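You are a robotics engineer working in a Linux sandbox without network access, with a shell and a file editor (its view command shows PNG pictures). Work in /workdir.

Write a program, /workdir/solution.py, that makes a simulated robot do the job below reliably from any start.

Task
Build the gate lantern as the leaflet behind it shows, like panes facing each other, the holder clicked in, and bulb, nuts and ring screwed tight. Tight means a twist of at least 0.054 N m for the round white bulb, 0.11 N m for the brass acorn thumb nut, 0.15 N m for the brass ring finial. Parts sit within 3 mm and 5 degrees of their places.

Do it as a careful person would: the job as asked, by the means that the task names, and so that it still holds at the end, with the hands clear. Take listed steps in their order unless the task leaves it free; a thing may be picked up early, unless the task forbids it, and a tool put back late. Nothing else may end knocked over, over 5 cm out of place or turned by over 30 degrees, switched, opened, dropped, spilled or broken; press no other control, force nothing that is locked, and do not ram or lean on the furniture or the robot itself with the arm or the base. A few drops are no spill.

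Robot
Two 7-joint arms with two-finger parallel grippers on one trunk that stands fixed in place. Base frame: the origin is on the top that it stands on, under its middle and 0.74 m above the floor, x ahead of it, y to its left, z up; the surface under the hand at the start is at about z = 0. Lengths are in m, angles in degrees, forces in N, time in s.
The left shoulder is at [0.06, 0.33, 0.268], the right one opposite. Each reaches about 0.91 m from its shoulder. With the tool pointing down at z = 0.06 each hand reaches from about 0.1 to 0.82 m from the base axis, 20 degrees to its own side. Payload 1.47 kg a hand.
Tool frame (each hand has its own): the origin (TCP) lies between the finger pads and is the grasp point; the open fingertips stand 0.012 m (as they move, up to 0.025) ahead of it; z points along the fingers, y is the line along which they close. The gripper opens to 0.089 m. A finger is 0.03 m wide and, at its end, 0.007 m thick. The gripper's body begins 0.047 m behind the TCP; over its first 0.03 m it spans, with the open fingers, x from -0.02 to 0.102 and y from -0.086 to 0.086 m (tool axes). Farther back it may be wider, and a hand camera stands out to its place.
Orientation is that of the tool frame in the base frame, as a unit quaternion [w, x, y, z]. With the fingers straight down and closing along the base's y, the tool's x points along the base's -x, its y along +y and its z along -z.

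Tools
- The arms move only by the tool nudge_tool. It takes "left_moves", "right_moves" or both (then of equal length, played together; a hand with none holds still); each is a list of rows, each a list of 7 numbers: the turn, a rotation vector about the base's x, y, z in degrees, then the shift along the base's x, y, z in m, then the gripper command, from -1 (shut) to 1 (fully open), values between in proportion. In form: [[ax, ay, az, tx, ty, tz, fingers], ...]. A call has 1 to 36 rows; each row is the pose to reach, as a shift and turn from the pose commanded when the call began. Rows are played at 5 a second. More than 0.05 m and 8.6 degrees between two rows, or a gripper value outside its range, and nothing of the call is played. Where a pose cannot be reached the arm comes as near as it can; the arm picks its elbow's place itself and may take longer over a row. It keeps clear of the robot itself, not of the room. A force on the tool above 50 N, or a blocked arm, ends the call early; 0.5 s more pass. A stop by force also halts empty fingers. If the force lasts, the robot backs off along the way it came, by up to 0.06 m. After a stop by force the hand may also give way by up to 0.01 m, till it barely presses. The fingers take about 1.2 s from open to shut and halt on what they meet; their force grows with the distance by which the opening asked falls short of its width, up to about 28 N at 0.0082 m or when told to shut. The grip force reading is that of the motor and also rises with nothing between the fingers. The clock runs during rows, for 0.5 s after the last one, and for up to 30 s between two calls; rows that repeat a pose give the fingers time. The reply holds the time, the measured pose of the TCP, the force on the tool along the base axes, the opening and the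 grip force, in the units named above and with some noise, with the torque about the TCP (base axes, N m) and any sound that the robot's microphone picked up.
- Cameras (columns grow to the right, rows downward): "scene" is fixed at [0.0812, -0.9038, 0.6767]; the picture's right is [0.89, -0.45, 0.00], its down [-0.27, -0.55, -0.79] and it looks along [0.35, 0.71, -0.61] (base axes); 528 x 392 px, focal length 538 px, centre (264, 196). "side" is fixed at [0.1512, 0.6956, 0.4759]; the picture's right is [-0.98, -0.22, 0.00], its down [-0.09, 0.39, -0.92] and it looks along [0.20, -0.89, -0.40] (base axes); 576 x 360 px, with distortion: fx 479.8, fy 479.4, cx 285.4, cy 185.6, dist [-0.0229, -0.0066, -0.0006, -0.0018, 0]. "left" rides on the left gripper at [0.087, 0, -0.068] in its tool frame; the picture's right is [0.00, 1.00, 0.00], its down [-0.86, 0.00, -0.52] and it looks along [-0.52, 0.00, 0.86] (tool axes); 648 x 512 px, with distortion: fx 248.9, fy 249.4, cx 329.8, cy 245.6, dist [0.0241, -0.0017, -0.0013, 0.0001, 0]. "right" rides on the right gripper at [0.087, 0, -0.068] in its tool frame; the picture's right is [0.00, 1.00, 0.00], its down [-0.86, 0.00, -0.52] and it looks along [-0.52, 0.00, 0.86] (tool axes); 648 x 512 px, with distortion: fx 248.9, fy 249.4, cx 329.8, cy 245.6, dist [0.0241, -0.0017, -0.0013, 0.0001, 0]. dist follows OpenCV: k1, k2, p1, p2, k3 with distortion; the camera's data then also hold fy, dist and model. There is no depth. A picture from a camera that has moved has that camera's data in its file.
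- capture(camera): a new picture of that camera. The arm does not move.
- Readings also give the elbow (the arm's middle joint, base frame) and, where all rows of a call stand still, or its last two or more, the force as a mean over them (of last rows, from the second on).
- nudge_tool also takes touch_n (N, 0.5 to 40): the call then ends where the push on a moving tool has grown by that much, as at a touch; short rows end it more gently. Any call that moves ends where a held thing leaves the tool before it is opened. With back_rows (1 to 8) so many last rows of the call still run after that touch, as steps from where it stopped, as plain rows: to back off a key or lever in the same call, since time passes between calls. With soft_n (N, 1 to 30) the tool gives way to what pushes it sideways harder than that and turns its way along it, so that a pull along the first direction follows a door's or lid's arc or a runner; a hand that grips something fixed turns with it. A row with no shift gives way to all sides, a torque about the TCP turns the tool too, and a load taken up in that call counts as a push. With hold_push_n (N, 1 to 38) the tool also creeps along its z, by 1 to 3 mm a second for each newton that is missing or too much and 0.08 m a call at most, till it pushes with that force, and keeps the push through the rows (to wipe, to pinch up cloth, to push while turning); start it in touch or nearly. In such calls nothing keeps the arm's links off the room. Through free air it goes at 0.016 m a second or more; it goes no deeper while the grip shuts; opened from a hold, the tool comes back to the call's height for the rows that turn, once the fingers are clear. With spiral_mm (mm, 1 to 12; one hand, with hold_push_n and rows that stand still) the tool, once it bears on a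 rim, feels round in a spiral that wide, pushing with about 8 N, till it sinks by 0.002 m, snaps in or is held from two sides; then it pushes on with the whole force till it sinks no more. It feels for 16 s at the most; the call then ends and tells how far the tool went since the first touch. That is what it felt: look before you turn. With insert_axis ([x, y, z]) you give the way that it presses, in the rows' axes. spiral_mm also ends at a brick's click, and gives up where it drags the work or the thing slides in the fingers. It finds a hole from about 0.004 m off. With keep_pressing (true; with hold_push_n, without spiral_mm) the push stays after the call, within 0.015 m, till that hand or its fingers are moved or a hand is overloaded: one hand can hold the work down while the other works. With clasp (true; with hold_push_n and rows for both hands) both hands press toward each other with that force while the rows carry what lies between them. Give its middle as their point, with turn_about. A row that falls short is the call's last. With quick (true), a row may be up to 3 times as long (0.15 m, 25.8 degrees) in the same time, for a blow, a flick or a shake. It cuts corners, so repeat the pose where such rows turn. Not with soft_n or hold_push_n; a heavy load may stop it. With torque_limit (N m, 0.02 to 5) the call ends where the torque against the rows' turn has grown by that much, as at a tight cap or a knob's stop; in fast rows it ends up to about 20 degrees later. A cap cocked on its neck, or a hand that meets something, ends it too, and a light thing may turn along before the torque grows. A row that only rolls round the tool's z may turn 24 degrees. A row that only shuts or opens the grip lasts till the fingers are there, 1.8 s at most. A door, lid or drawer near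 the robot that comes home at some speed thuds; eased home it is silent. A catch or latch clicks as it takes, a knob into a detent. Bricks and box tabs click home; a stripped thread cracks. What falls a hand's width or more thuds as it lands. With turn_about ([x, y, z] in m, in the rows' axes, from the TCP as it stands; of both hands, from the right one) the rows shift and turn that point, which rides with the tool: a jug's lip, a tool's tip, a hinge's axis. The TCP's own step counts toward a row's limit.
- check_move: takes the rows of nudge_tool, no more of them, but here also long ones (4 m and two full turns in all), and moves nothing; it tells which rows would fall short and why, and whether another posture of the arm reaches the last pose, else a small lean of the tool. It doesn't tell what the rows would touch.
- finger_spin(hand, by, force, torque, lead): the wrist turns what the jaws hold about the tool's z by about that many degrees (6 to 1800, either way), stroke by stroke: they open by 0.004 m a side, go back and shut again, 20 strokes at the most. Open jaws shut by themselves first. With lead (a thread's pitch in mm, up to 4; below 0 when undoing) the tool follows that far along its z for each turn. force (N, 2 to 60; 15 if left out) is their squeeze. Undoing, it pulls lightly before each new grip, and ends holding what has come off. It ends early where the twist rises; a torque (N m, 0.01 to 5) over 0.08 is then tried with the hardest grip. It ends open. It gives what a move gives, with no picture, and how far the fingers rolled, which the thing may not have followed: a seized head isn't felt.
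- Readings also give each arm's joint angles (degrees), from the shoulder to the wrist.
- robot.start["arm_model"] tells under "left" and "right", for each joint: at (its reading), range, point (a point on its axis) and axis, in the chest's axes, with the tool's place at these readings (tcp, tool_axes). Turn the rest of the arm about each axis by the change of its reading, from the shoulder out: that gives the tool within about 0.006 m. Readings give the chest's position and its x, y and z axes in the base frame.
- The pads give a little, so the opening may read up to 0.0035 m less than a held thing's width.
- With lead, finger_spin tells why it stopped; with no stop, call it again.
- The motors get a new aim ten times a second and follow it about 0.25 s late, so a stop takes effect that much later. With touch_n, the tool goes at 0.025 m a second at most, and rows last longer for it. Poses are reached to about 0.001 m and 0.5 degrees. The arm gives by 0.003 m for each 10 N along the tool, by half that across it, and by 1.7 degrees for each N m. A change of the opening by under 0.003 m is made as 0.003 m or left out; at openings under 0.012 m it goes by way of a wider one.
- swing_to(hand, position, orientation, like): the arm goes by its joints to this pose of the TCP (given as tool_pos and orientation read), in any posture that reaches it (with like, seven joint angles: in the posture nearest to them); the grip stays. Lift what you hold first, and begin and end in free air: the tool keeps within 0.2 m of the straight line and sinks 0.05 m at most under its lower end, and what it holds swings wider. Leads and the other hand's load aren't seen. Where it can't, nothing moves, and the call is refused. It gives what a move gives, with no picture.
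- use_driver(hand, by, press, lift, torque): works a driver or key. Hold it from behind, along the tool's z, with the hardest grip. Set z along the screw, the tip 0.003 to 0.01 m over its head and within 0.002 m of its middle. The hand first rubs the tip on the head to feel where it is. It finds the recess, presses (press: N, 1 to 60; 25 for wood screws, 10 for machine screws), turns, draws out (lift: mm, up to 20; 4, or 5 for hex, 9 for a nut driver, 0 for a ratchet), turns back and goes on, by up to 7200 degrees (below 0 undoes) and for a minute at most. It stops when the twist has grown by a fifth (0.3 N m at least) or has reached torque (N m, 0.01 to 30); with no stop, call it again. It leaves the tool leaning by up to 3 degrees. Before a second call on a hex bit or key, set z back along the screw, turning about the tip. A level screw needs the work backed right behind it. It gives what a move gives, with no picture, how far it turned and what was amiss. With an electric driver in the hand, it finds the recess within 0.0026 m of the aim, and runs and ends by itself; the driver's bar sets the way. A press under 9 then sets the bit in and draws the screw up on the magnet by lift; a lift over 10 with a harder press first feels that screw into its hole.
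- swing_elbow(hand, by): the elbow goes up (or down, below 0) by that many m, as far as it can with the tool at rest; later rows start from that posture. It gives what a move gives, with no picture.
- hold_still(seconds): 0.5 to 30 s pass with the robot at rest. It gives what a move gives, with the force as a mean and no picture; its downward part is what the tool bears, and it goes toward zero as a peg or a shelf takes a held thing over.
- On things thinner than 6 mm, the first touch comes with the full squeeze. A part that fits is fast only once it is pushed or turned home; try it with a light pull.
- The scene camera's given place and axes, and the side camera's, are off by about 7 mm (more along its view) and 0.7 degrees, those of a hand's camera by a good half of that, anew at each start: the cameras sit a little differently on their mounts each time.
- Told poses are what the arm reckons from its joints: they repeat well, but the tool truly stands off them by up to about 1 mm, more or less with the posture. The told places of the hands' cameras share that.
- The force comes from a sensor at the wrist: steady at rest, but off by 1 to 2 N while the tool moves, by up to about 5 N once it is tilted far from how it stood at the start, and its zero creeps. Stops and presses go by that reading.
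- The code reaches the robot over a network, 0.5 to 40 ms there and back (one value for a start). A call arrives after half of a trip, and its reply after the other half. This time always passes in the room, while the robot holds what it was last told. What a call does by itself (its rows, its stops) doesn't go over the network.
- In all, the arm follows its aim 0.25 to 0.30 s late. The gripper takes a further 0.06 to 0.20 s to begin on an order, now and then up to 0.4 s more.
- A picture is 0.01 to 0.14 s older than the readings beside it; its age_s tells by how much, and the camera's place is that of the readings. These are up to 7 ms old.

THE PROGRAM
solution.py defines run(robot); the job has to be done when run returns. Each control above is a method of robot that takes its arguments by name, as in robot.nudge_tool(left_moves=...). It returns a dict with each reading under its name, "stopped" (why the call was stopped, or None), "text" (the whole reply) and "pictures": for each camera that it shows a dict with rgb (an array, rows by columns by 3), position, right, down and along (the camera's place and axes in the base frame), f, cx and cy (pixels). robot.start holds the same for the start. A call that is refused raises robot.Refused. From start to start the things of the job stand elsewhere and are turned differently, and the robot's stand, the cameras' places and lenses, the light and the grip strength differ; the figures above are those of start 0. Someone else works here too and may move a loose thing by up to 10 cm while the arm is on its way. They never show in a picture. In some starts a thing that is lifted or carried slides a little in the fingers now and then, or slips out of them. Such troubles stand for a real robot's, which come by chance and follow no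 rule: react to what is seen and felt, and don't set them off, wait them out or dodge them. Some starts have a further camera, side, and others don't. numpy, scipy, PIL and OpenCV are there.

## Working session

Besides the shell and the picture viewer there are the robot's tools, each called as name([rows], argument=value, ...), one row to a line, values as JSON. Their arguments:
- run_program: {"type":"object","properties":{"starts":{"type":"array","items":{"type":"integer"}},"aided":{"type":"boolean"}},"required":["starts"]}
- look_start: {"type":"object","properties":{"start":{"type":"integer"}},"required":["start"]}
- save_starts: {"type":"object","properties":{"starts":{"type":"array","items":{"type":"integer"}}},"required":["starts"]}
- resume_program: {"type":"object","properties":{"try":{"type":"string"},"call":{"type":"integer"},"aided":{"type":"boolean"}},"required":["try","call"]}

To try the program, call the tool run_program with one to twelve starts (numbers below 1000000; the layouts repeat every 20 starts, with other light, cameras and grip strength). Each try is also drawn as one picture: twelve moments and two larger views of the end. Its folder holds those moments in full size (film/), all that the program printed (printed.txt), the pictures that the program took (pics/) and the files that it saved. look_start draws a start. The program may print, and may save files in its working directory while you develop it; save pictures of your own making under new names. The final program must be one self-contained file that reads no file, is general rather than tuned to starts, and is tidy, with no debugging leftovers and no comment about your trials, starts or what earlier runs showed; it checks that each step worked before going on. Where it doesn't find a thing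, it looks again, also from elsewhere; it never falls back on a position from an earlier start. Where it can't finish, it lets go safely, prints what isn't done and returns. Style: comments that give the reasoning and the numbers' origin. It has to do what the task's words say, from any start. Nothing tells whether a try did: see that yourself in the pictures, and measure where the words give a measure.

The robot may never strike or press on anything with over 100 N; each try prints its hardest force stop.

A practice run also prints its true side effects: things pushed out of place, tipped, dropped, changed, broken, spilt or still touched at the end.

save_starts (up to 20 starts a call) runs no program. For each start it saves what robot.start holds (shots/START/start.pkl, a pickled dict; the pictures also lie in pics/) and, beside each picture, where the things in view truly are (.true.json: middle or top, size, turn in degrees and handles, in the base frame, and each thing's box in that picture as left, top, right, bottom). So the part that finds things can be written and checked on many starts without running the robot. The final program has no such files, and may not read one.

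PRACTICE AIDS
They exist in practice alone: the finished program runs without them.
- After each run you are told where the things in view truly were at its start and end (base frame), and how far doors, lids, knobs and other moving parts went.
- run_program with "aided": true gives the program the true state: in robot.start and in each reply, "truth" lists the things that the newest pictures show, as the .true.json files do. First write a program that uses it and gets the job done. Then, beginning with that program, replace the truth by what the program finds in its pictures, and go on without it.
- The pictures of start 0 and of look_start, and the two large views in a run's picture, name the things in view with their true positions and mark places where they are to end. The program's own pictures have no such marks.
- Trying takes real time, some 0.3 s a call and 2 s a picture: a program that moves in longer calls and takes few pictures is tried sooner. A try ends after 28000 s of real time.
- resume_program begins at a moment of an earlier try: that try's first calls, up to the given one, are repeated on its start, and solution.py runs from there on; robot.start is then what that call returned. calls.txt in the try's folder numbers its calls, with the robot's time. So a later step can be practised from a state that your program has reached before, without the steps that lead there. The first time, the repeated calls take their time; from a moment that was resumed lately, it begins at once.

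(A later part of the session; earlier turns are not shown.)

```bash
cd /workdir; ls; wc -l src/*.py; cat src/70_builder.py
```

```text
dev
pics
runs
shots
solution.py
src
start0
v
  152 src/10_geometry.py
   50 src/20_gripper.py
  206 src/30_vision.py
  122 src/35_parts.py
  147 src/40_finding.py
   98 src/45_grips.py
  142 src/50_hand.py
  165 src/60_site.py
  525 src/70_builder.py
 1607 total


# ---------------------------------------------------------------- the work

STROKE = 145       # the wrist turns this far to either side while screwing; its joint ends at 175 degrees


class Load:
    """A part in a hand: its pose in the tool's frame, and the pose in which it can be put back.
    Once it is on its guide, it is safer let go of than pulled off."""

    def __init__(self, kind, grip, home):
        self.kind, self.grip, self.T, self.home = kind, grip, inv(grip.tool), home
        self.on_guide = False


class Builder:
    def __init__(self, robot):
        self.hands = []
        self.hands += [Hand(robot, name, self.hands) for name in ('right', 'left')]
        self.site, self.misses = None, []

    def other(self, hand):
        return self.hands[hand is self.hands[0]]

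    # ---- getting about

    def travel(self, hand, goal):
        """Up, over everything on the board, and down. Empty fingers leave and come along their own length."""
        top = self.site.top if self.site else BOARD + ROD_TOP * MM
        points = gripper_points(0.03)
        if hand.load:
            points = np.r_[points, apply(hand.load.T, hand.load.kind.skin)]
        level = top + max(-(points @ T[2, :3]).min() for T in (hand.aim, goal)) + 25 * MM
        along_tool = [T[2, 2] < -0.8 and not hand.load for T in (hand.aim, goal)]
        hand.go(*[backed(T, (T[2, 3] - level) / T[2, 2]) if along else raised(T, level - T[2, 3])
                  for T, along in zip((hand.aim, goal), along_tool) if T[2, 3] < level - 2 * MM], goal)
        hand.lift_elbow()

    def park(self, hand):
        rest = pose([0.3, 0.47 * hand.side, 0.3], down(0))
        if np.linalg.norm(hand.p - rest[:3, 3]) > 0.02:
            self.travel(hand, rest)

    # ---- looking

    def overview(self, hand):
        """Pictures of this hand's half of the work top; the camera looks down and back under the hand."""
        self.park(self.other(hand))
        hand.command, views = WIDEST, []
        for x, y, facing in ((0.4, 0.4, 0), (0.25, 0.28, -90), (0.4, 0.22, 0), (0.45, 0.12, -90), (0.4, 0.02, 0)):
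            self.travel(hand, pose([x, y * hand.side, 0.26], down(facing * hand.side)))
            views.append(hand.look())
        return views

    def look_round(self, hand, lantern):
        """Pictures of the lantern from four sides."""
        self.park(self.other(hand))
        centre, views = np.r_[lantern.T[:2, 3], lantern.skin[:, 2].max() + 0.05], []
        for roll in (-135, -45, 45, 135):
            self.travel(hand, pose(centre, down(heading(centre[:2] - hand.shoulder) + roll)))
            views.append(hand.look())
        return views

    def get_bearings(self):
        """Look over the work top, find the base, learn from it how the cameras sit, then find the parts."""
        views = {hand: self.overview(hand) for hand in self.hands}
        for hand, own in views.items():
            hand.wood = wood_colour(own)
            for view in own:
                view.wood = hand.wood
        # Till the cameras' mounts are known, outlines fit less well.
        base = next(iter(Survey(sum(views.values(), [])).find(BASE, least=LIKE / 2)), None)
        if not base:
            raise Trouble('the base is not in sight')
        for hand, own in reversed(views.items()):
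            own += self.look_round(hand, base)
            hand.mount, error = calibrate(own[-4:], base)
            print(hand.name, 'mount', (hand.mount[:3, 3] / MM).round(2), rotvec(hand.mount[:3, :3]).round(2), error, base.merit)
            for view in own:
                view.remount(hand.mount)
            base = refine(base, own[-4:], 10)
            if base.merit < LIKE:
                raise Trouble('the pictures of the base disagree')
        survey = Survey(sum(views.values(), []))
        self.site = Site(survey, pose(base.T[:3, 3], turn(Z, wrap(heading(base.T[:3, 0]), 90))))
        self.site.take_stock(survey)
        self.site.note_carriers(survey)

    def sight_lantern(self, view, blockers=()):
        """The base is loose, and each arm errs in its own way: so it is found anew in the picture at hand."""
        lantern = self.site.lantern
        shifts = patch(3, 0.75)
        T = pose([*lantern.T[:2, 3], BOARD], turn(Z, heading(lantern.T[:3, 0])))
        T = shifted(T, shifts[likeness(lantern.kind.mesh, T, [view], shifts, blockers).argmax()])
        T = fit(lantern.kind.mesh, T, [view], raised(T, 0.06), (2, 2, 0.4, 0.06, 0.06, 1.5), blockers, reaches=(3, 2, 1.5, 1.5))
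        merit = likeness(lantern.kind.mesh, T, [view], blockers=blockers)[0]
        print('  lantern', (T[:3, 3] / MM).round(2), rotvec(T[:3, :3]).round(2), round(merit, 2))
        if merit < LIKE:
            raise Trouble('the base is not where it was')
        lantern.T = T

    def sight_load(self, hand, view):
        """Between the pads a part can slide, and turn about the line along which they close. One picture tells little
        along its line of sight, so a slide is looked for only along the fingers, and must fit clearly better."""
        load, pads = hand.load, view.tool @ pose(Z * 0.015)
        mesh, spread = load.kind.mesh, (1, 0.3, 0.4, 0.3, 0.7, 0.5 if load.kind.period else 0.01)
        slides = np.outer(np.arange(-4, 13) * MM, pads[:3, 2])
        pitches = np.arange(-12, 13, 2)
        turned = [moved(view.tool @ load.T, np.r_[0, 0, 0, 0, pitch, 0], pads) for pitch in pitches]
        scores = np.array([likeness(mesh, T, [view], slides, held_in=view) for T in turned]) - 0.004 * np.abs(pitches)[:, None]
        i, j = np.unravel_index(scores.argmax(), scores.shape)
        fits = [fit(mesh, T, [view], pads, spread, held_in=view) for T in (view.tool @ load.T, shifted(turned[i], slides[j]))]
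        merits = [likeness(mesh, T, [view], held_in=view)[0] for T in fits]
        T = fits[int(merits[1] > merits[0] + 0.05)]
        change = inv(view.tool) @ T @ inv(load.T)
        print('  load', ((inv(view.tool) @ T - load.T)[:3, 3] / MM).round(2), rotvec(change[:3, :3]).round(2), np.round(merits, 2), pitches[i], j - 4)
        load.T = inv(view.tool) @ T

    # ---- taking a part

    def options(self, thing, grips):
        """Hands and grips, first those with the most room round the fingers and the easiest pose. The hand on the
        part's side of the lantern has the first choice, and a hand that is already in place keeps to its plan."""
        around, ground = self.site.obstacles(thing.middle, but=thing), self.site.ground(thing.middle)
        own = self.hands[int(thing.middle[1] > self.site.lantern.T[1, 3])]
        options = []
        for grip in grips:
            tool = thing.T @ grip.tool
            below = min(clearance(tool, grip, ground), 3 * MM)
            room = below and min(clearance(tool, grip, around), ROOMY)
            for hand in self.hands:
                if min(below, room) > 0.4 * MM and hand.strain(tool) < 1:
                    ready = np.linalg.norm(hand.p - tool[:3, 3]) < 0.1 and apart(hand.T, tool) < 6
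                    ease = 3 * (hand is own) + 1.5 * ready - 4 * hand.strain(tool) - 3 * self.missed(tool)
                    options.append((room + 1.5 * below + grip.merit + ease * MM, hand, grip))
                    grip.note = round(room / MM, 1), round(below / MM, 1), round(hand.strain(tool), 2)
        return [option[1:] for option in sorted(options, key=lambda option: -option[0])]

    def choose(self, thing):
        kind = thing.kind
        if thing.upright:
            proper = iter(self.options(thing, fitting_grips(kind, (0, -8, 8, -16, 16, -24, 24))))
        else:
            proper = (option for option in self.options(thing, passing_grips(thing)) if any(taking_over(kind, option[1])))
        option = next(proper, None) or next(iter(self.options(thing, makeshift_grips(thing))), None)
        if not option:
            raise Trouble(f'there is no way to take hold of the {kind.name}')
        hand, grip = option
        print('  grip', hand.name, *grip.note, 'makeshift' * grip.makeshift, round(hand.roll(thing.T @ grip.tool)), round((grip.opening - grip.width) / MM), (grip.tool[:3, 3] / MM).round(1), (thing.T @ grip.tool)[:3, 2].round(2), grip.tool[:3, 0].round(2))
        return option

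    def missed(self, tool):
        """How often a grasp like this one has come to nothing."""
        return sum(np.linalg.norm(T[:3, 3] - tool[:3, 3]) < 4 * MM and apart(T, tool) < 10 for T in self.misses)

    def close_in(self, thing):
        """Hover over the part and find it anew from there; returns the hand and grip, planned on that picture."""
        kind, looked = thing.kind, []
        for _ in range(4):
            hand, grip = self.choose(thing)
            hover = backed(thing.T @ grip.tool, grip.reach(kind) + 12 * MM)
            if hand in looked and apart(hand.T, hover) < 20 and np.linalg.norm(hand.p - hover[:3, 3]) < 25 * MM:
                return hand, grip
            self.park(self.other(hand))
            wider = Grip(grip.tool, grip.opening, min(0.02, max(0.06 - grip.opening, 0)))      # for a free view
            roomy = clearance(hover, wider, self.site.obstacles(thing.middle, but=thing)) > 4 * MM
            hand.command = wider.opening if roomy else grip.opening
            self.travel(hand, hover)
            yaws = (-4, -2, 0, 2, 4) if kind.period or not thing.upright else (0,)
            seen = refine(thing, [hand.look()], 5, yaws, [self.site.lantern.mesh])
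            print('  seen', ((seen.T - thing.T)[:3, 3] / MM).round(1), rotvec(seen.T[:3, :3] @ thing.T[:3, :3].T).round(1), round(seen.merit, 2))
            if seen.merit < LIKE:
                raise Trouble(f'the {kind.name} is not where it was')
            thing.T, looked = seen.T, [hand]
        raise Trouble(f'the pictures of the {kind.name} disagree')

    def take_hold(self, thing):
        hand, grip = self.close_in(thing)
        goal = thing.T @ grip.tool
        hover = backed(goal, grip.reach(thing.kind) + 10 * MM)
        hand.command = grip.opening
        self.misses.append(goal)
        hand.go(hover, hover)
        if hand.feel((goal, 5 * MM)) or np.linalg.norm(hand.p - goal[:3, 3]) > 3 * MM:
            raise Trouble(f'the fingers did not get round the {thing.kind.name}')
        self.close_on(hand, Load(thing.kind, grip, thing.T))
        self.misses.pop()
        self.site.loose.remove(thing)
        return hand

    def close_on(self, hand, load, slack=1.5 * MM):
        hand.squeeze(load.grip.width)
        if not max(load.grip.width - 4 * MM, 1 * MM) < hand.opening < load.grip.width + slack:
            raise Trouble(f'the fingers did not close on the {load.kind.name}')
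        hand.load = load

    def fetch(self, thing):
        """Returns the hand that holds the part the way that it is to be put in."""
        kind, bore_to_beat = thing.kind, WIDE_BORE
        for _ in range(5):
            hand = self.take_hold(thing)
            hand.go(raised(hand.aim, 0.03), step=0.008)
            if hand.load.grip.makeshift:
                thing = self.set_down(hand, self.open_place(hand, thing.T))
            elif thing.upright:
                return hand
            else:
                grip, T, view = self.offer(hand)
                # A lying holder's ends differ only in their bores, which are best told apart face on.
                if kind is HOLDER: print('  mouth', mouth(view, T), bore_to_beat)
                if kind is not HOLDER or mouth(view, T) > bore_to_beat:
                    return self.take_over(hand, grip, T)
                bore_to_beat = mouth(view, T)
                self.withdraw(self.other(hand))
                thing = self.set_down(hand, self.open_place(hand, thing.T))
                thing.T = thing.T @ pose(Z * kind.height, turn(Y, 180))
        raise Trouble(f'the {kind.name} cannot be taken the right way')

    def open_place(self, hand, T):
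        """A pose for the part in hand like T, but on a free spot of the board in easy reach."""
        thing = Thing(hand.load.kind, T)
        lowest = np.r_[thing.middle[:2], thing.skin[:, 2].min()]
        size = np.linalg.norm((thing.skin - lowest)[:, :2], axis=1).max()
        spots = self.site.free_spots(size, lowest)
        return next(place for place in (shifted(T, spot - lowest) for spot in spots)
                    if hand.strain(place @ inv(hand.load.T)) < 0.9 and hand.strain(pose(place[:3, 3], down(0))) < 0.3)

    def set_down(self, hand, T):
        goal, thing = T @ inv(hand.load.T), Thing(hand.load.kind, T)
        self.travel(hand, raised(goal, 0.035))
        hand.feel((raised(goal, 12 * MM), 5 * MM), (raised(goal, -8 * MM), 1.5 * MM), touch=3)
        self.let_go(hand)
        self.site.loose.append(thing)
        return thing

    def offer(self, giver):
        """The two tools meet in an upright V, each from its own side. Returns the other hand's grip, and the part's
        pose as that hand sees it, with the picture."""
        taker, load = self.other(giver), giver.load
        kind = load.kind
        ways = load.grip.tool[:3, 2], -Z
        across, under = unit(ways[0] - ways[1]), unit(ways[0] + ways[1])
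        R = np.array([-giver.side * Y, -Z, giver.side * X]).T @ np.array([across, under, np.cross(across, under)])
        place = pose([0.36, 0, self.site.top + 0.11], R)
        self.travel(giver, place @ load.grip.tool)
        self.sight_load(giver, giver.look())
        grip = max(taking_over(kind, load.grip), key=lambda o: o[1] + o[0].merit - 4 * MM * taker.strain(place @ o[0].tool))[0]
        over = grip.reach(kind) + 12 * MM
        taker.command = min(grip.opening + 0.02, 0.06)
        taker.go(backed(place @ grip.tool, over + 0.08), backed(place @ grip.tool, over))
        view, fingers = taker.look(), [gripper_mesh(giver.opening).at(giver.T)]
        T, shifts = giver.T @ load.T, patch(4, 1) @ place[:3, :3].T
        T = shifted(T, shifts[likeness(kind.mesh, T, [view], shifts, fingers).argmax()])
        T = fit(kind.mesh, T, [view], giver.T @ pose(Z * 0.015), (1.5, 1.5, 1.5, 5 if kind.period else 0.5, 5, 0.5), fingers)
        print('  offered', ((T - giver.T @ load.T)[:3, 3] / MM).round(1), rotvec(giver.T[:3, :3].T @ T[:3, :3] @ load.T[:3, :3].T).round(1), likeness(kind.mesh, T, [view], blockers=fingers))
        return grip, T, view

    def take_over(self, giver, grip, T):
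        taker, load = self.other(giver), giver.load
        taker.command = grip.opening
        taker.go(*[backed(T @ grip.tool, grip.reach(load.kind) + 12 * MM)] * 2)
        if taker.feel((T @ grip.tool, 5 * MM)):
            raise Trouble(f'the fingers met something by the {load.kind.name}')
        self.close_on(taker, Load(load.kind, grip, None), slack=4 * MM)      # the part may sit askew till the giver lets go
        giver.load = None
        giver.fingers(load.grip.opening)
        self.withdraw(giver)
        return taker

    def withdraw(self, hand):
        hand.go(backed(hand.aim, 0.03), step=0.01)
        hand.go(backed(hand.aim, 0.07))
        self.park(hand)

    # ---- putting it in

    def facing_for(self, hand, seat):
        """The seat's pose, turned in one of the ways that come to the same, with room for the gripper.
        A thread begins with the wrist wound back as far as it goes."""
        load, points = hand.load, self.site.obstacles(self.site.lantern.T[:3, 3])
        options = []
        for yaw in range(0, 360, 5 if load.kind in THREADS else load.kind.period or 15):
            T = self.site.place(seat) @ pose(R=turn(Z, yaw))
            tool = self.site.lantern.T @ T @ inv(load.T)
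            if load.kind in THREADS:
                options.append((-abs(hand.roll(tool) - STROKE), T))
            else:
                options.append((min(clearance(tool, load.grip, points), ROOMY) - 4 * MM * hand.strain(tool), T))
        print('  place score', round(max(o[0] for o in options) / MM, 1))
        return max(options, key=lambda option: option[0])[1]

    def line_up(self, hand, seat):
        """Bring the part just over its guide; returns its place on the base and the tool's pose with it seated."""
        place = self.facing_for(hand, seat)
        clear = (25 if seat.kind in (AMBER, OPAL) else 12) * MM
        self.travel(hand, raised(self.site.lantern.T @ place @ inv(hand.load.T), seat.entry + clear))
        for _ in range(3):
            view = hand.look()
            self.sight_load(hand, view)
            self.sight_lantern(view, [hand.load.kind.mesh.at(view.tool @ hand.load.T)])
            goal = self.site.lantern.T @ place @ inv(hand.load.T)
            error = np.linalg.norm(goal[:2, 3] - hand.p[:2])
            hand.go(raised(goal, seat.entry + 5 * MM), step=0.01)
            if error < 1.5 * MM:
                break
        return place, goal

    def peck(self, hand, seat, goal):
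        """Peck for the way onto the guide; returns the seated pose, shifted to the line that went in, or None.
        Sliding about under pressure would drag and twist the loose parts, so the hand lifts between tries.
        Each miss makes the places round it less likely, and the next try goes to the likeliest left."""
        places = patch(4, 0.25)
        belief = (1 + ((places[:, :2] / (1.6 * MM, 1 * MM)) ** 2).sum(1)) ** -2
        axes = down(lean_and_facing(goal[:3, :3])[1])

        def catches(place):
            """The chance that a try at this place goes in, for each place where the guide may be."""
            return np.exp(-(((places - place)[:, :2] / seat.window) ** 2).sum(1) ** 2)

        for attempt in range(20):
            line = shifted(goal, axes @ max(places, key=lambda place: catches(place) @ belief))
            if attempt:
                hand.go(raised(hand.aim, 3 * MM), raised(line, hand.aim[2, 3] + 3 * MM - line[2, 3]))
            hand.feel((raised(line, seat.caught - 3 * MM), 1 * MM if seat.entry - seat.caught < 0.01 else 2.5 * MM), touch=3)
            here = axes.T @ (hand.p - goal[:3, 3]) * [1, 1, 0]
            print('  peck', (here[:2] / MM).round(1), 'short', round((hand.p[2] - goal[2, 3]) / MM, 1), 'entry', seat.entry / MM)
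            if hand.p[2] - goal[2, 3] < seat.caught:
                return shifted(goal, axes @ here)
            if hand.p[2] - goal[2, 3] > seat.entry + 2.5 * MM:      # too early a touch: the part has slid in the fingers
                break
            belief *= 1 - 0.85 * catches(here)
        return None

    def thread_on(self, hand, seat):
        """Get the part onto its guide; returns its place on the base and the tool's pose with it seated."""
        for _ in range(3):
            place, goal = self.line_up(hand, seat)
            line = self.peck(hand, seat, goal)
            if line is not None:
                hand.load.on_guide = True
                return place, line
            hand.go(raised(hand.aim, 10 * MM), step=0.005)
        raise Trouble(f'the {seat.kind.name} finds no way in')

    def slide_home(self, hand, line):
        """Along the guide till the part stops, easing off sideways where it binds."""
        short = hand.p[2] - line[2, 3]
        for _ in range(4):
            legs = [(raised(line, 8 * MM), 5 * MM)] if short > 12 * MM else []
            hand.feel(*legs, (raised(line, -6 * MM), 1.5 * MM), touch=6)
            before, short = short, hand.p[2] - line[2, 3]
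            print('  short', round(short / MM, 1), hand.force, hand.moment, ((hand.p - line[:3, 3]) / MM).round(1))
            if short < 1.5 * MM or before - short < 0.7 * MM:
                break
            line = shifted(line, hand.force * [1, 1, 0] * 0.15 * MM)        # the arm gives 0.15 mm for each N

    def stroke(self, hand, foot, angle, step, sink=0.0, **limit):
        """Turn the part about its own axis and follow the thread down; returns how far, and what stopped it."""
        pitch, facing = THREADS[hand.load.kind].pitch, heading(hand.T[:3, 0])
        angles = np.arange(step, max(min(angle, hand.roll(hand.T) + STROKE), step) + 0.1, step)
        stop = hand.play([raised(foot @ pose(R=turn(Z, -a)) @ inv(foot) @ hand.aim, -sink * min(a / 60, 1) - pitch * a / 360)
                          for a in angles], **limit)
        turned = (facing - heading(hand.T[:3, 0]) + 20) % 360 - 20
        print('  stroke', round(turned), step, limit, round(((hand.T @ hand.load.T)[2, 3] - foot[2, 3]) / MM, 1), hand.force, hand.moment, bool(stop))
        return turned, stop

    def screw_down(self, hand, foot, counted):
        """Stroke by stroke till the twist rises. The hand stops 0.3 s late, so it goes slowly where the seat may be
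        near: in the last third of a turn if the turns were counted from the thread's start, else all the way."""
        thread = THREADS[hand.load.kind]
        height = (hand.T @ hand.load.T)[2, 3] - foot[2, 3]
        left = 360 * (thread.length if counted else height) / thread.pitch
        if counted or height > thread.length - 2 * MM:
            if hand.roll(hand.T) < 0:
                self.regrip(hand, raised(foot, height))
            # A growing push draws the part to the middle of its countersink, where the thread takes it.
            left -= self.stroke(hand, foot, 2 * STROKE, 8, sink=max(height - thread.length, 0 if counted else 1 * MM) + 1 * MM)[0]
        while left > -900:
            if hand.roll(hand.T) < 40 - STROKE or angle_between(hand.T[:3, 2], -Z) > 2.5:
                self.regrip(hand, raised(foot, max(left, 0) / 360 * thread.pitch))
            far = counted and left > 130
            turned, stop = self.stroke(hand, foot, left - 90 if far else 360, 16 if far else 6, torque_limit=thread.seated)
            left -= max(turned, 10)
            if stop and (left < 130 or not counted):
                print('  seated with', round(left), 'left')
                return
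        raise Trouble(f'the {hand.load.kind.name} does not come to its seat')

    def tighten(self, hand, foot):
        """A slow turn must meet a fifth more than the twist asked for. The stop at that twist pulls the part back a
        little, so a last turn follows that nothing stops."""
        thread = THREADS[hand.load.kind]
        for _ in range(4):
            if hand.roll(hand.T) < 60 + thread.last - STROKE:
                self.regrip(hand, foot)
            hand.wait(hand.T)
            stop = self.stroke(hand, foot, 60, thread.pace, torque_limit=1.2 * thread.tight)[1]
            self.stroke(hand, foot, thread.last, 2 * thread.pace)
            if stop:
                return
        raise Trouble(f'the {hand.load.kind.name} does not come tight')

    def regrip(self, hand, T):
        """Open, roll the wrist back on the axis of the part at T and take hold again. Rolls may be 24 degrees a row."""
        load, hand.load = hand.load, None
        load.grip = grip = load.grip.straight
        load.T = inv(grip.tool)
        tool = pose(T[:3, 3] + Z * grip.tool[2, 3], down(lean_and_facing(hand.T[:3, :3])[1]))
        back = STROKE - hand.roll(tool)
        back -= back % (load.kind.period or 1)
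        hand.command = (2 * RING.radius if load.kind is RING else grip.width) + 9 * MM
        rolls = [tool @ pose(R=turn(Z, -a)) for a in np.linspace(0, back, int(back / 23.5) + 2)]
        if hand.play([hand.aim] + hand.line(hand.aim, tool) + rolls[1:]):
            raise Trouble(f'the fingers met something by the {load.kind.name}')
        self.close_on(hand, load, slack=3 * MM)

    def let_go(self, hand):
        opening, hand.load = hand.load.grip.opening, None
        hand.fingers(opening)
        hand.go(raised(hand.aim, 0.03), step=0.01)

    def confirm(self, hand, seat, place):
        """See that the part is in its place, and add it to the lantern's model as it sits there."""
        kind, lantern = seat.kind, self.site.lantern
        hand.fingers(max(hand.command, 0.05))
        view = hand.look()
        self.sight_lantern(view, [kind.mesh.at(lantern.T @ place)])
        T, heights = lantern.T @ place, np.outer(np.arange(0, 9) * MM, Z)
        T = shifted(T, heights[likeness(kind.mesh, T, [view], heights, [lantern.mesh]).argmax()])
        T = fit(kind.mesh, T, [view], T, (1, 1, 0.7, 0.2, 0.2, 2 if kind.period else 0.01), [lantern.mesh], reaches=(3, 2, 1.5, 1.5))
        thing = Thing(kind, T, likeness(kind.mesh, T, [view], blockers=[lantern.mesh])[0])
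        print('  CONFIRM', kind.name, ((inv(lantern.T) @ T - seat.T)[:3, 3] / MM).round(1), round(apart(inv(lantern.T) @ T, place), 1), round(thing.merit, 2))
        if thing.merit < LIKE or self.site.height_over(seat, thing) > HOME:
            raise Trouble(f'the {kind.name} is not seen in its place')
        self.site.fill(seat, inv(lantern.T) @ T)

    def fit_part(self, seat):
        site, kind = self.site, seat.kind
        thing = site.part_for(seat)
        height = site.height_over(seat, thing)      # after trouble it may be on its guide already
        if kind not in THREADS and height < HOME:
            site.loose.remove(thing)
            return site.fill(seat, inv(site.lantern.T) @ thing.T)
        half_on = kind in THREADS and height < seat.caught
        if half_on:
            hand = self.take_hold(thing)
            hand.load.on_guide = True
            foot = raised(thing.T, -height)
            place, line = inv(site.lantern.T) @ foot, foot @ inv(hand.load.T)
        else:
            hand = self.fetch(thing)
            place, line = self.thread_on(hand, seat)
        if kind in THREADS:
            foot = pose((line @ hand.load.T)[:3, 3])
            self.screw_down(hand, foot, counted=not half_on)
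            self.tighten(hand, foot)
        else:
            self.slide_home(hand, line)
            if kind is HOLDER and not hand.press(line):
                raise Trouble('the lamp holder does not click')
        place = place @ pose(R=turn(Z, heading(hand.T[:3, 0]) - heading(line[:3, 0])))
        self.let_go(hand)
        self.confirm(hand, seat, place)

    # ---- when something goes wrong

    def put_back(self, hand):
        """Where it came from; but what stood on a peg, or came from the other hand, is stood on the board."""
        load, home = hand.load, hand.load.home
        hand.go(raised(hand.aim, 0.02), step=0.005)
        if home is None or load.kind in (POST, DISC) and Thing(load.kind, home).upright:
            home = self.open_place(hand, pose(hand.p, turn(Z, heading((down(0) @ load.T[:3, :3])[:, 0]))) if home is None else home)
        self.set_down(hand, home)

    def clear_hands(self):
        """Empty hands back off first: one may be round the part that the other holds."""
        for hand in sorted(self.hands, key=lambda hand: hand.load is not None):
            hand.aim = hand.T
            if hand.load and hand.load.on_guide:
                self.let_go(hand)
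            elif hand.load:
                self.put_back(hand)
            elif hand.p[2] < 0.29:
                hand.fingers(min(max(hand.command, hand.opening + 8 * MM, 14 * MM), WIDEST))
                hand.go(backed(hand.aim, 0.03), step=0.01)
            self.park(hand)

    def look_again(self):
        site = self.site
        views = [view for hand in self.hands for view in self.overview(hand)]
        site.find_lantern(Survey(views))
        hand = min(self.hands, key=lambda hand: hand.strain(pose(site.lantern.T[:3, 3], down(0))))
        close = self.look_round(hand, site.lantern)
        site.lantern.T = refine(site.lantern, close, 3).T
        site.take_stock(Survey(views + close), site.on_guide(close))

    def persist(self, step, *arguments):
        """Try a step; after trouble, clear the hands, see how things stand now, and try again."""
        for attempt in range(7):
            try:
                if attempt:
                    self.clear_hands()
                    if self.site:
                        self.look_again()
                return step(*arguments)
            except Trouble as trouble:
                print(f'Trouble: {trouble}.')
        raise Trouble('seven attempts at one step failed')


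def run(robot):
    builder = Builder(robot)
    try:
        builder.persist(builder.get_bearings)
        for seat in SEATS:
            builder.persist(builder.fit_part, seat)
        print('The lantern is built.')
    except Trouble as trouble:
        done = builder.site.filled if builder.site else ()
        print(f'Giving up, as {trouble}. Not fitted:', ', '.join(seat.kind.name for seat in SEATS if seat not in done))
    try:
        builder.clear_hands()
    except Trouble as trouble:
        print(f'The hands could not be cleared: {trouble}.')
```

```bash
cd /workdir; cat src/10_geometry.py src/20_gripper.py src/30_vision.py
```

```text
import copy
import itertools
from functools import cached_property, lru_cache

import cv2
import numpy as np
from scipy import ndimage
from scipy.optimize import least_squares
from scipy.spatial import cKDTree
from scipy.spatial.transform import Rotation

MM = 0.001
X, Y, Z = np.eye(3)


# ---------------------------------------------------------------- poses

def turn(axis, degrees):
    return Rotation.from_rotvec(np.asarray(axis, float) * degrees, degrees=True).as_matrix()


def pose(p=(0, 0, 0), R=np.eye(3)):
    T = np.eye(4)
    T[:3, :3], T[:3, 3] = R, p
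    return T


def inv(T):
    return pose(-T[:3, :3].T @ T[:3, 3], T[:3, :3].T)


def apply(T, points):
    return np.asarray(points, float) @ T[:3, :3].T + T[:3, 3]


def shifted(T, d):
    return pose(T[:3, 3] + d, T[:3, :3])


def raised(T, height):
    return shifted(T, Z * height)


def backed(T, distance):
    """A tool's pose drawn back along its own z."""
    return shifted(T, -T[:3, 2] * distance)


def unit(v):
    v = np.asarray(v, float)
    return v / np.maximum(np.linalg.norm(v, axis=-1, keepdims=True), 1e-12)


def rotvec(R):
    return Rotation.from_matrix(R).as_rotvec(degrees=True)


def apart(A, B):
    """The angle between two poses."""
    return float(np.linalg.norm(rotvec(A[:3, :3] @ B[:3, :3].T)))


def wrap(angle, period=360):
    return (angle + period / 2) % period - period / 2


def heading(v):
    return float(np.degrees(np.arctan2(v[1], v[0])))


def angle_between(a, b):
    return float(np.degrees(np.arccos(np.clip(unit(a) @ unit(b), -1, 1))))


def swing(a, b):
    """The smallest rotation that takes direction a to direction b."""
    return turn(unit(np.cross(a, b)), angle_between(a, b))


# ---------------------------------------------------------------- shapes

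class Mesh:
    """Edges (two ends and the two faces' normals) and triangles of a solid."""

    def __init__(self, ends, normals, tris, tri_normals):
        self.ends, self.normals, self.tris, self.tri_normals = ends, normals, tris, tri_normals
        # Faces that meet at over 23 degrees show a line even where both are in view.
        self.crease = (normals[:, 0] * normals[:, 1]).sum(1) < np.cos(np.radians(23))

    def __add__(self, other):
        return Mesh(*(np.concatenate(pair) for pair in zip(self.arrays(), other.arrays())))

    def arrays(self):
        return self.ends, self.normals, self.tris, self.tri_normals

    def at(self, T):
        R = T[:3, :3]
        return Mesh(apply(T, self.ends), self.normals @ R.T, apply(T, self.tris), self.tri_normals @ R.T)

    def skin(self, spacing=2.5 * MM):
        """Points all over the faces, one in each cube of that size."""
        clouds = []
        for tri in self.tris:
            n = int(np.linalg.norm(tri - tri[[1, 2, 0]], axis=1).max() / spacing) + 1
            u, v = np.triu_indices(n + 1)
            clouds.append(np.c_[u, v - u, n - v] / n @ tri)
        points = np.concatenate([self.tris.reshape(-1, 3)] + clouds)
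        return points[np.unique((points / spacing).round(), axis=0, return_index=True)[1]]


def loft(rings):
    """A skin over closed rings of points (mm), anticlockwise, listed from below round the outside."""
    p = np.asarray(rings, float) * MM
    q = np.roll(p, -1, axis=1)
    normal = unit(np.cross(q[1:] - p[:-1], p[1:] - q[:-1]))
    for band in normal:
        if np.all(np.abs(band[:, 2]) > 0.9999):     # a flat cap, also over a grooved outline
            band[:] = Z * np.sign(band[:, 2].sum())
    ends = np.concatenate([np.stack([p[1:-1], q[1:-1]], 2), np.stack([q[:-1], q[1:]], 2)]).reshape(-1, 2, 3)
    sides = np.concatenate([np.stack([normal[:-1], normal[1:]], 2),
                            np.stack([normal, np.roll(normal, -1, axis=1)], 2)]).reshape(-1, 2, 3)
    tris = np.concatenate([np.stack([p[:-1], q[:-1], q[1:]], 2), np.stack([p[:-1], q[1:], p[1:]], 2)]).reshape(-1, 3, 3)
    real = np.linalg.norm(ends[:, 0] - ends[:, 1], axis=1) > 1e-7
    solid = np.linalg.norm(np.cross(tris[:, 1] - tris[:, 0], tris[:, 2] - tris[:, 0]), axis=1) > 1e-12
    return Mesh(ends[real], sides[real], tris[solid], np.tile(normal.reshape(-1, 3), (2, 1))[solid])


def lathe(profile, sides=32):
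    """A solid from its (radius, height) outline in mm; with few sides the radius is that of the flats."""
    a = (np.arange(sides) + 0.5) * 2 * np.pi / sides
    k = 1 / np.cos(np.pi / sides) if sides <= 8 else 1 / np.cos(np.pi / sides) ** 0.5
    return loft([np.c_[k * r * np.cos(a), k * r * np.sin(a), np.full(sides, z)] for r, z in profile])


def prism(outline, z0, z1):
    o = np.asarray(outline, float)
    mid = o * 0 + o.mean(0)
    return loft([np.c_[xy, np.full(len(o), z)] for xy, z in ((mid, z0), (o, z0), (o, z1), (mid, z1))])


def box(x0, x1, y0, y1, z0, z1):
    return prism([(x0, y0), (x1, y0), (x1, y1), (x0, y1)], z0, z1)


def bore(radius, z):
    """The mouth of a hole in a level face."""
    return lathe([(radius + 0.01, z), (radius, z), (radius, z - 0.01)], 20)


def fourfold(mesh):
    copies = [mesh.at(pose(R=turn(Z, a))) for a in (0, 90, 180, 270)]
    return sum(copies[1:], copies[0])


# ---------------------------------------------------------------- the gripper's shape

WIDEST = 88.8 * MM
CAMERA_SEAT = pose([0.087, 0, -0.068], np.array([[0, 1, 0], [-0.8549, 0, -0.5188], [-0.5188, 0, 0.8549]]).T)


def fingertip(opening):
    """How far the fingertips stand ahead of the TCP: 12 mm when open, up to 25 mm on their 55 mm links."""
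    return -0.030 + np.sqrt(0.055 ** 2 - (0.0355 - (WIDEST - opening) / 2) ** 2)


def gripper_boxes(opening):
    """Boxes (mm, tool frame) round pads, finger backs, knuckles, body and camera, measured on side views."""
    y, t = opening / MM / 2, fingertip(opening) / MM
    finger = [(-15, 15, y, y + 7, t - 42, t), (-9, 9, y, y + 13, t - 42, t - 9),
              (-16, 16, y + 1, y + 28, t - 56, t - 42), (-16, 16, y + 1, y + 49, t - 95, t - 56)]
    mirrored = [(x0, x1, -y1, -y0, z0, z1) for x0, x1, y0, y1, z0, z1 in finger]
    return finger + mirrored + [(-22, 22, -53, 53, -80, -47), (-38, 38, -53, 53, -190, -80),
                                (-56, -33, -14, 14, -120, -83), (70, 108, -12, 12, -102, -58)]


def gripper_mesh(opening):
    boxes = [box(*b) for b in gripper_boxes(opening)]
    return sum(boxes[1:], boxes[0])


@lru_cache(maxsize=32)
def gripper_points(opening):
    """Points on the gripper's boxes, about 5 mm apart."""
    clouds = []
    for b in gripper_boxes(opening):
        axes = [np.linspace(lo, hi, int((hi - lo) / 5) + 2) for lo, hi in zip(b[::2], b[1::2])]
        grid = np.stack(np.meshgrid(*axes, indexing='ij'), -1)
        skin = np.ones(grid.shape[:3], bool)
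        skin[1:-1, 1:-1, 1:-1] = False
        clouds.append(grid[skin])
    return np.concatenate(clouds) * MM


def down(facing):
    """The tool pointing straight down, its camera on the side that this heading names."""
    return turn(Z, facing) @ np.diag([1.0, -1.0, -1.0])


def lean_and_facing(R):
    """A tool's orientation as down(facing) followed by a lean (rotation vector)."""
    lean = swing(-Z, R[:, 2])
    return rotvec(lean), heading(lean.T @ R[:, 0])


# ---------------------------------------------------------------- pictures

def ramp(value, start, end):
    return np.clip((value - start) / (end - start), 0, 1)


def sample(image, uv):
    """Values of an image at pixel positions of any shape; zero outside."""
    flat = np.asarray(uv, np.float32).reshape(-1, 2)
    padded = np.resize(flat, (len(flat) // 1024 + 1, 1024, 2))      # OpenCV takes no long single row
    values = cv2.remap(image, padded, None, cv2.INTER_LINEAR).reshape(-1, *image.shape[2:])
    return values[:len(flat)].reshape(*np.shape(uv)[:-1], *image.shape[2:])


class View:
    """A hand camera's picture, with the camera's pose: the told one times the error of its mount."""

    def __init__(self, picture, mount, opening):
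        axes = np.array([picture['right'], picture['down'], picture['along']], float).T
        self.told = pose(picture['position'], Rotation.from_matrix(axes).as_matrix())
        self.tool = self.told @ inv(CAMERA_SEAT)
        self.focal = np.array([picture['f'], picture.get('fy', picture['f'])], float)
        self.centre = np.array([picture['cx'], picture['cy']], float) - 0.5     # told from the first pixel's corner
        self.dist = np.asarray(picture.get('dist', np.zeros(5)), float)
        self.smooth = cv2.GaussianBlur(np.asarray(picture['rgb'], np.float32), (0, 0), 0.6)
        self.opening, self.wood = opening, None
        self.remount(mount)

    def remount(self, mount):
        self.T = self.told @ mount
        self.free = self.beside_gripper(margin=9 if np.array_equal(mount, np.eye(4)) else 2)

    @property
    def eye(self):
        return self.T[:3, 3]

    def beside_gripper(self, margin):
        """The pixels that the own fingers and the gripper's body (the lowest sixth) leave free."""
        covered = np.zeros(self.smooth.shape[:2], np.uint8)
        for b in gripper_boxes(self.opening)[:8]:
            corners = np.array(list(itertools.product(b[:2], b[2:4], b[4:]))) * MM
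            cv2.fillConvexPoly(covered, cv2.convexHull(self.project(apply(self.tool, corners)).round().astype(int)), 1)
        covered[len(covered) * 5 // 6:] = 1
        return cv2.dilate(covered, np.ones((2 * margin + 1,) * 2)) == 0

    def project(self, points):
        """Pixel columns and rows; points behind the camera or far aside land outside the picture."""
        c = apply(inv(self.T), points)
        depth = np.maximum(c[..., 2], 1e-6)
        x, y = np.clip(c[..., 0] / depth, -2, 2), np.clip(c[..., 1] / depth, -2, 2)
        k1, k2, p1, p2, k3 = self.dist
        r2 = x * x + y * y
        k = 1 + r2 * (k1 + r2 * (k2 + r2 * k3))
        bent = np.stack([x * k + 2 * p1 * x * y + p2 * (r2 + 2 * x * x),
                         y * k + p1 * (r2 + 2 * y * y) + 2 * p2 * x * y], -1)
        return bent * self.focal + self.centre

    def inside(self, uv):
        return np.all((uv > 3) & (uv < np.array(self.free.shape[::-1]) - 4), axis=-1)

    def sees(self, points):
        uv = self.project(points)
        return self.inside(uv) & (sample(self.free.view(np.uint8), uv) > 0)

    def hidden(self, points, mesh, slack=0.7 * MM):
        """Which points lie behind a face of the mesh."""
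        towards = ((self.eye - mesh.tris[:, 0]) * mesh.tri_normals).sum(1) > 0
        tris = (mesh.tris[towards] - self.eye).astype(np.float32)
        ray = (points - self.eye).astype(np.float32)
        if not len(tris) or not len(ray):
            return np.zeros(len(ray), bool)
        # The ray's weights on the three corners: all positive inside, summing to over 1 behind.
        duals = np.cross(tris[:, [1, 2, 0]], tris[:, [2, 0, 1]])
        volume = (duals[:, 0] * tris[:, 0]).sum(1)
        duals = (duals / np.where(np.abs(volume) < 1e-14, 1e-14, volume)[:, None, None]).transpose(1, 2, 0).copy()
        limit = 1 + slack / np.linalg.norm(ray, axis=1, keepdims=True)
        behind = np.zeros(len(ray), bool)
        for k in range(0, len(ray), 64):
            a, b, c = (ray[k:k + 64] @ duals[i] for i in range(3))
            behind[k:k + 64] = ((a > 0) & (b > 0) & (c > 0) & (a + b + c > limit[k:k + 64])).any(1)
        return behind

    def outline(self, mesh, blockers=(), held=False, spacing=2.5):
        """Points on the mesh's visible lines, some pixels apart, the lines' directions and, on its rim, the way out.
        A held thing may lie in front of the fingers, so there these count as one more blocker."""
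        a, b = mesh.ends[:, 0], mesh.ends[:, 1]
        facing = np.einsum('ijk,ik->ij', mesh.normals, self.eye - (a + b) / 2) > 0
        drawn = np.flatnonzero((facing[:, 0] != facing[:, 1]) | (facing[:, 0] & mesh.crease))
        length = np.minimum(np.linalg.norm(self.project(a[drawn]) - self.project(b[drawn]), axis=1), 600) / spacing
        ends = np.cumsum(length)
        marks = np.arange(0.5, ends[-1], 1.0) if len(ends) else np.zeros(0)
        k = np.searchsorted(ends, marks)
        edge, t = drawn[k], 1 - (ends[k] - marks) / length[k]
        points = a[edge] + t[:, None] * (b - a)[edge]
        keep = self.inside(self.project(points)) if held else self.sees(points)
        for solid in (mesh, *blockers, *([gripper_mesh(self.opening).at(self.tool)] if held else [])):
            keep[keep] = ~self.hidden(points[keep], solid)
        edge = edge[keep]
        return points[keep], unit(b - a)[edge], mesh.normals[edge].sum(1) * (facing[edge, :1] != facing[edge, 1:])

    def across(self, points, directions):
        """Pixels of the points, their lines' normals in the picture, and the pixels gained per metre of shift."""
        uv = self.project(points)
        normal = unit(self.project(points + 1e-4 * directions) - uv)[:, ::-1] * [1, -1]
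        return uv, normal, np.stack([(self.project(points + 1e-4 * e) - uv) / 1e-4 for e in (X, Y, Z)], 1)

    def edges_near(self, uv, normal, reach):
        """For each point the offset (pixels along its normal) and strength of the best colour step within reach."""
        s = np.arange(-reach - 1.5, reach + 1.51, 0.5)
        line = uv[:, None] + s[None, :, None] * normal[:, None]
        tangent = (normal[:, ::-1] * [1, -1])[:, None]
        profile = sum(cv2.remap(self.smooth, (line + k * tangent).astype(np.float32), None, cv2.INTER_CUBIC,
                                borderMode=cv2.BORDER_REPLICATE) for k in (-1, 0, 1)) / 3
        step = np.linalg.norm(profile[:, 2:] - profile[:, :-2], axis=2)
        before, here, after = step[:, :-2], step[:, 1:-1], step[:, 2:]
        s = s[2:-2]
        merit = np.where((here >= before) & (here > after), np.sqrt(here) * np.exp(-0.7 * (s / reach) ** 2), 0)
        i = (np.arange(len(uv)), merit.argmax(1))
        bend = np.minimum(before[i] - 2 * here[i] + after[i], -1e-6)
        offset = s[i[1]] + np.clip(0.25 * (before[i] - after[i]) / bend, -0.25, 0.25)
        return offset, np.where(merit[i] > 0, here[i], 0)

    @cached_property
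    def grain(self):
        """The way that lines run at each pixel, as the cosine and sine of twice their normal's angle; short
        where the contrast is low. Clutter averages out to nothing in it."""
        gx, gy = (cv2.Sobel(self.smooth, cv2.CV_32F, *d) / 8 for d in ((1, 0), (0, 1)))
        xx, yy, xy = (cv2.GaussianBlur(product.sum(2), (0, 0), 0.8) for product in (gx * gx, gy * gy, gx * gy))
        return np.dstack([xx - yy, 2 * xy]) / (xx + yy + 7.0 ** 2)[..., None]

    def agreement(self, uv, normal):
        twice = np.stack([normal[:, 0] ** 2 - normal[:, 1] ** 2, 2 * normal[:, 0] * normal[:, 1]], 1)
        return (sample(self.grain, uv) * twice).sum(-1)

    def colour(self, name):
        """How well each pixel fits a material. The tints are logarithms of ratios to the board's wood, which
        takes out the light and the camera's cast; the limits lie between the materials' measured clusters."""
        red, light, blue = np.moveaxis(np.log(self.smooth / self.wood + 0.03), 2, 0)
        red, blue = red - light, blue - light
        grey = ramp(blue, 0.05, 0.13) * ramp(red + blue, -0.05, 0.02)
        return {'grey': lambda: grey * ramp(light, -0.4, -0.1),
                'white': lambda: grey * ramp(light, -0.1, 0.25),
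                'black': lambda: np.maximum(grey * ramp(light, 0, -0.3), ramp(light, -0.8, -1.2) * ramp(red, 0.1, 0)),
                'copper': lambda: ramp(red, 0.12, 0.25) * ramp(blue + 1.3 * red, -0.05, 0.1),
                'brown': lambda: ramp(red, 0.03, 0.09) * ramp(red, 0.3, 0.2) * ramp(blue, -0.3, -0.2),
                'amber': lambda: ramp(blue, -0.1, -0.3) * ramp(blue + 1.3 * red, 0.05, -0.1) * ramp(red, 0, 0.1),
                'brass': lambda: ramp(blue, -0.06, -0.25) * ramp(blue + 1.3 * red, 0, -0.15) * ramp(red, -0.2, -0.1),
                'wood': lambda: ramp(np.hypot(red, blue), 0.12, 0.06),
                'vivid': lambda: ramp(np.maximum(np.abs(red), blue), 0.4, 0.55)}[name]().astype(np.float32)


# ---------------------------------------------------------------- fitting a shape to pictures

def moved(T, step, pivot):
    """T after a step (mm and degrees, along the pivot's axes) about the pivot."""
    return pivot @ pose(step[:3] * MM, turn(step[3:], 1)) @ inv(pivot) @ T


def fit(mesh, T, views, pivot, spread, blockers=(), held_in=None, reaches=(4, 3, 2, 1.5, 1.5)):
    """The pose near T at which the mesh's lines lie on the pictures' edges.
    spread tells how far off T may be, in mm and degrees along the pivot's axes. Blur makes things look some
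    0.4 pixels larger or smaller all round; that is a seventh unknown, or it would be taken for nearness."""
    total, prior = np.zeros(7), np.r_[spread, 0.4] ** -2.0
    for reach in reaches:
        A, b = np.diag(prior), -prior * total
        for view in views:
            points, directions, outward = view.outline(mesh.at(T), blockers, view is held_in)
            if len(points) < 5:
                continue
            uv, normal, rate = view.across(points, directions)
            rate = np.einsum('nij,nj->ni', rate, normal)
            grows = np.sign((rate * outward).sum(1))
            offset, strength = view.edges_near(uv + total[6] * grows[:, None] * normal, normal, reach)
            rate = rate @ pivot[:3, :3]
            J = np.c_[rate * MM, np.radians(np.cross(apply(inv(pivot), points), rate)), grows]
            # Faint and far-off edges count for little. Points on lines that run alike share their errors, so
            # that any number of them tell no more than ten would: a short edge holds its own against a long one.
            trust = ramp(strength, 3, 28) ** 2
            degree = np.degrees(np.arctan2(*normal.T)).round().astype(int) % 180
            alike = ndimage.convolve1d(np.bincount(degree, trust, 180), np.ones(29), mode='wrap')[degree]
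            weight = trust / (1 + (2.5 * offset / reach) ** 2) ** 2 / (1 + alike / 10) / 0.35 ** 2
            A += J.T @ (J * weight[:, None])
            b += J.T @ (weight * offset)
        step = np.linalg.solve(A, b)
        T, total = moved(T, step[:6], pivot), total + step
    return T


def likeness(mesh, T, views, shifts=np.zeros((1, 3)), blockers=(), held_in=None):
    """How well the mesh's lines run along the pictures' own, from 0 (clutter) to 1, for each shift of T."""
    total, count = np.zeros(len(shifts)), 0
    for view in views:
        points, directions, _ = view.outline(mesh.at(T), blockers, view is held_in)
        if len(points):
            uv, normal, rate = view.across(points, directions)
            total += view.agreement(uv + np.einsum('si,nij->snj', shifts, rate), normal).sum(1)
            count += len(points)
    return total / max(count, 25)


def patch(half, step):
    """Level shifts on a square grid."""
    s = np.arange(-half, half + step / 2, step)
    return np.array([(x, y, 0) for x in s for y in s]) * MM
```

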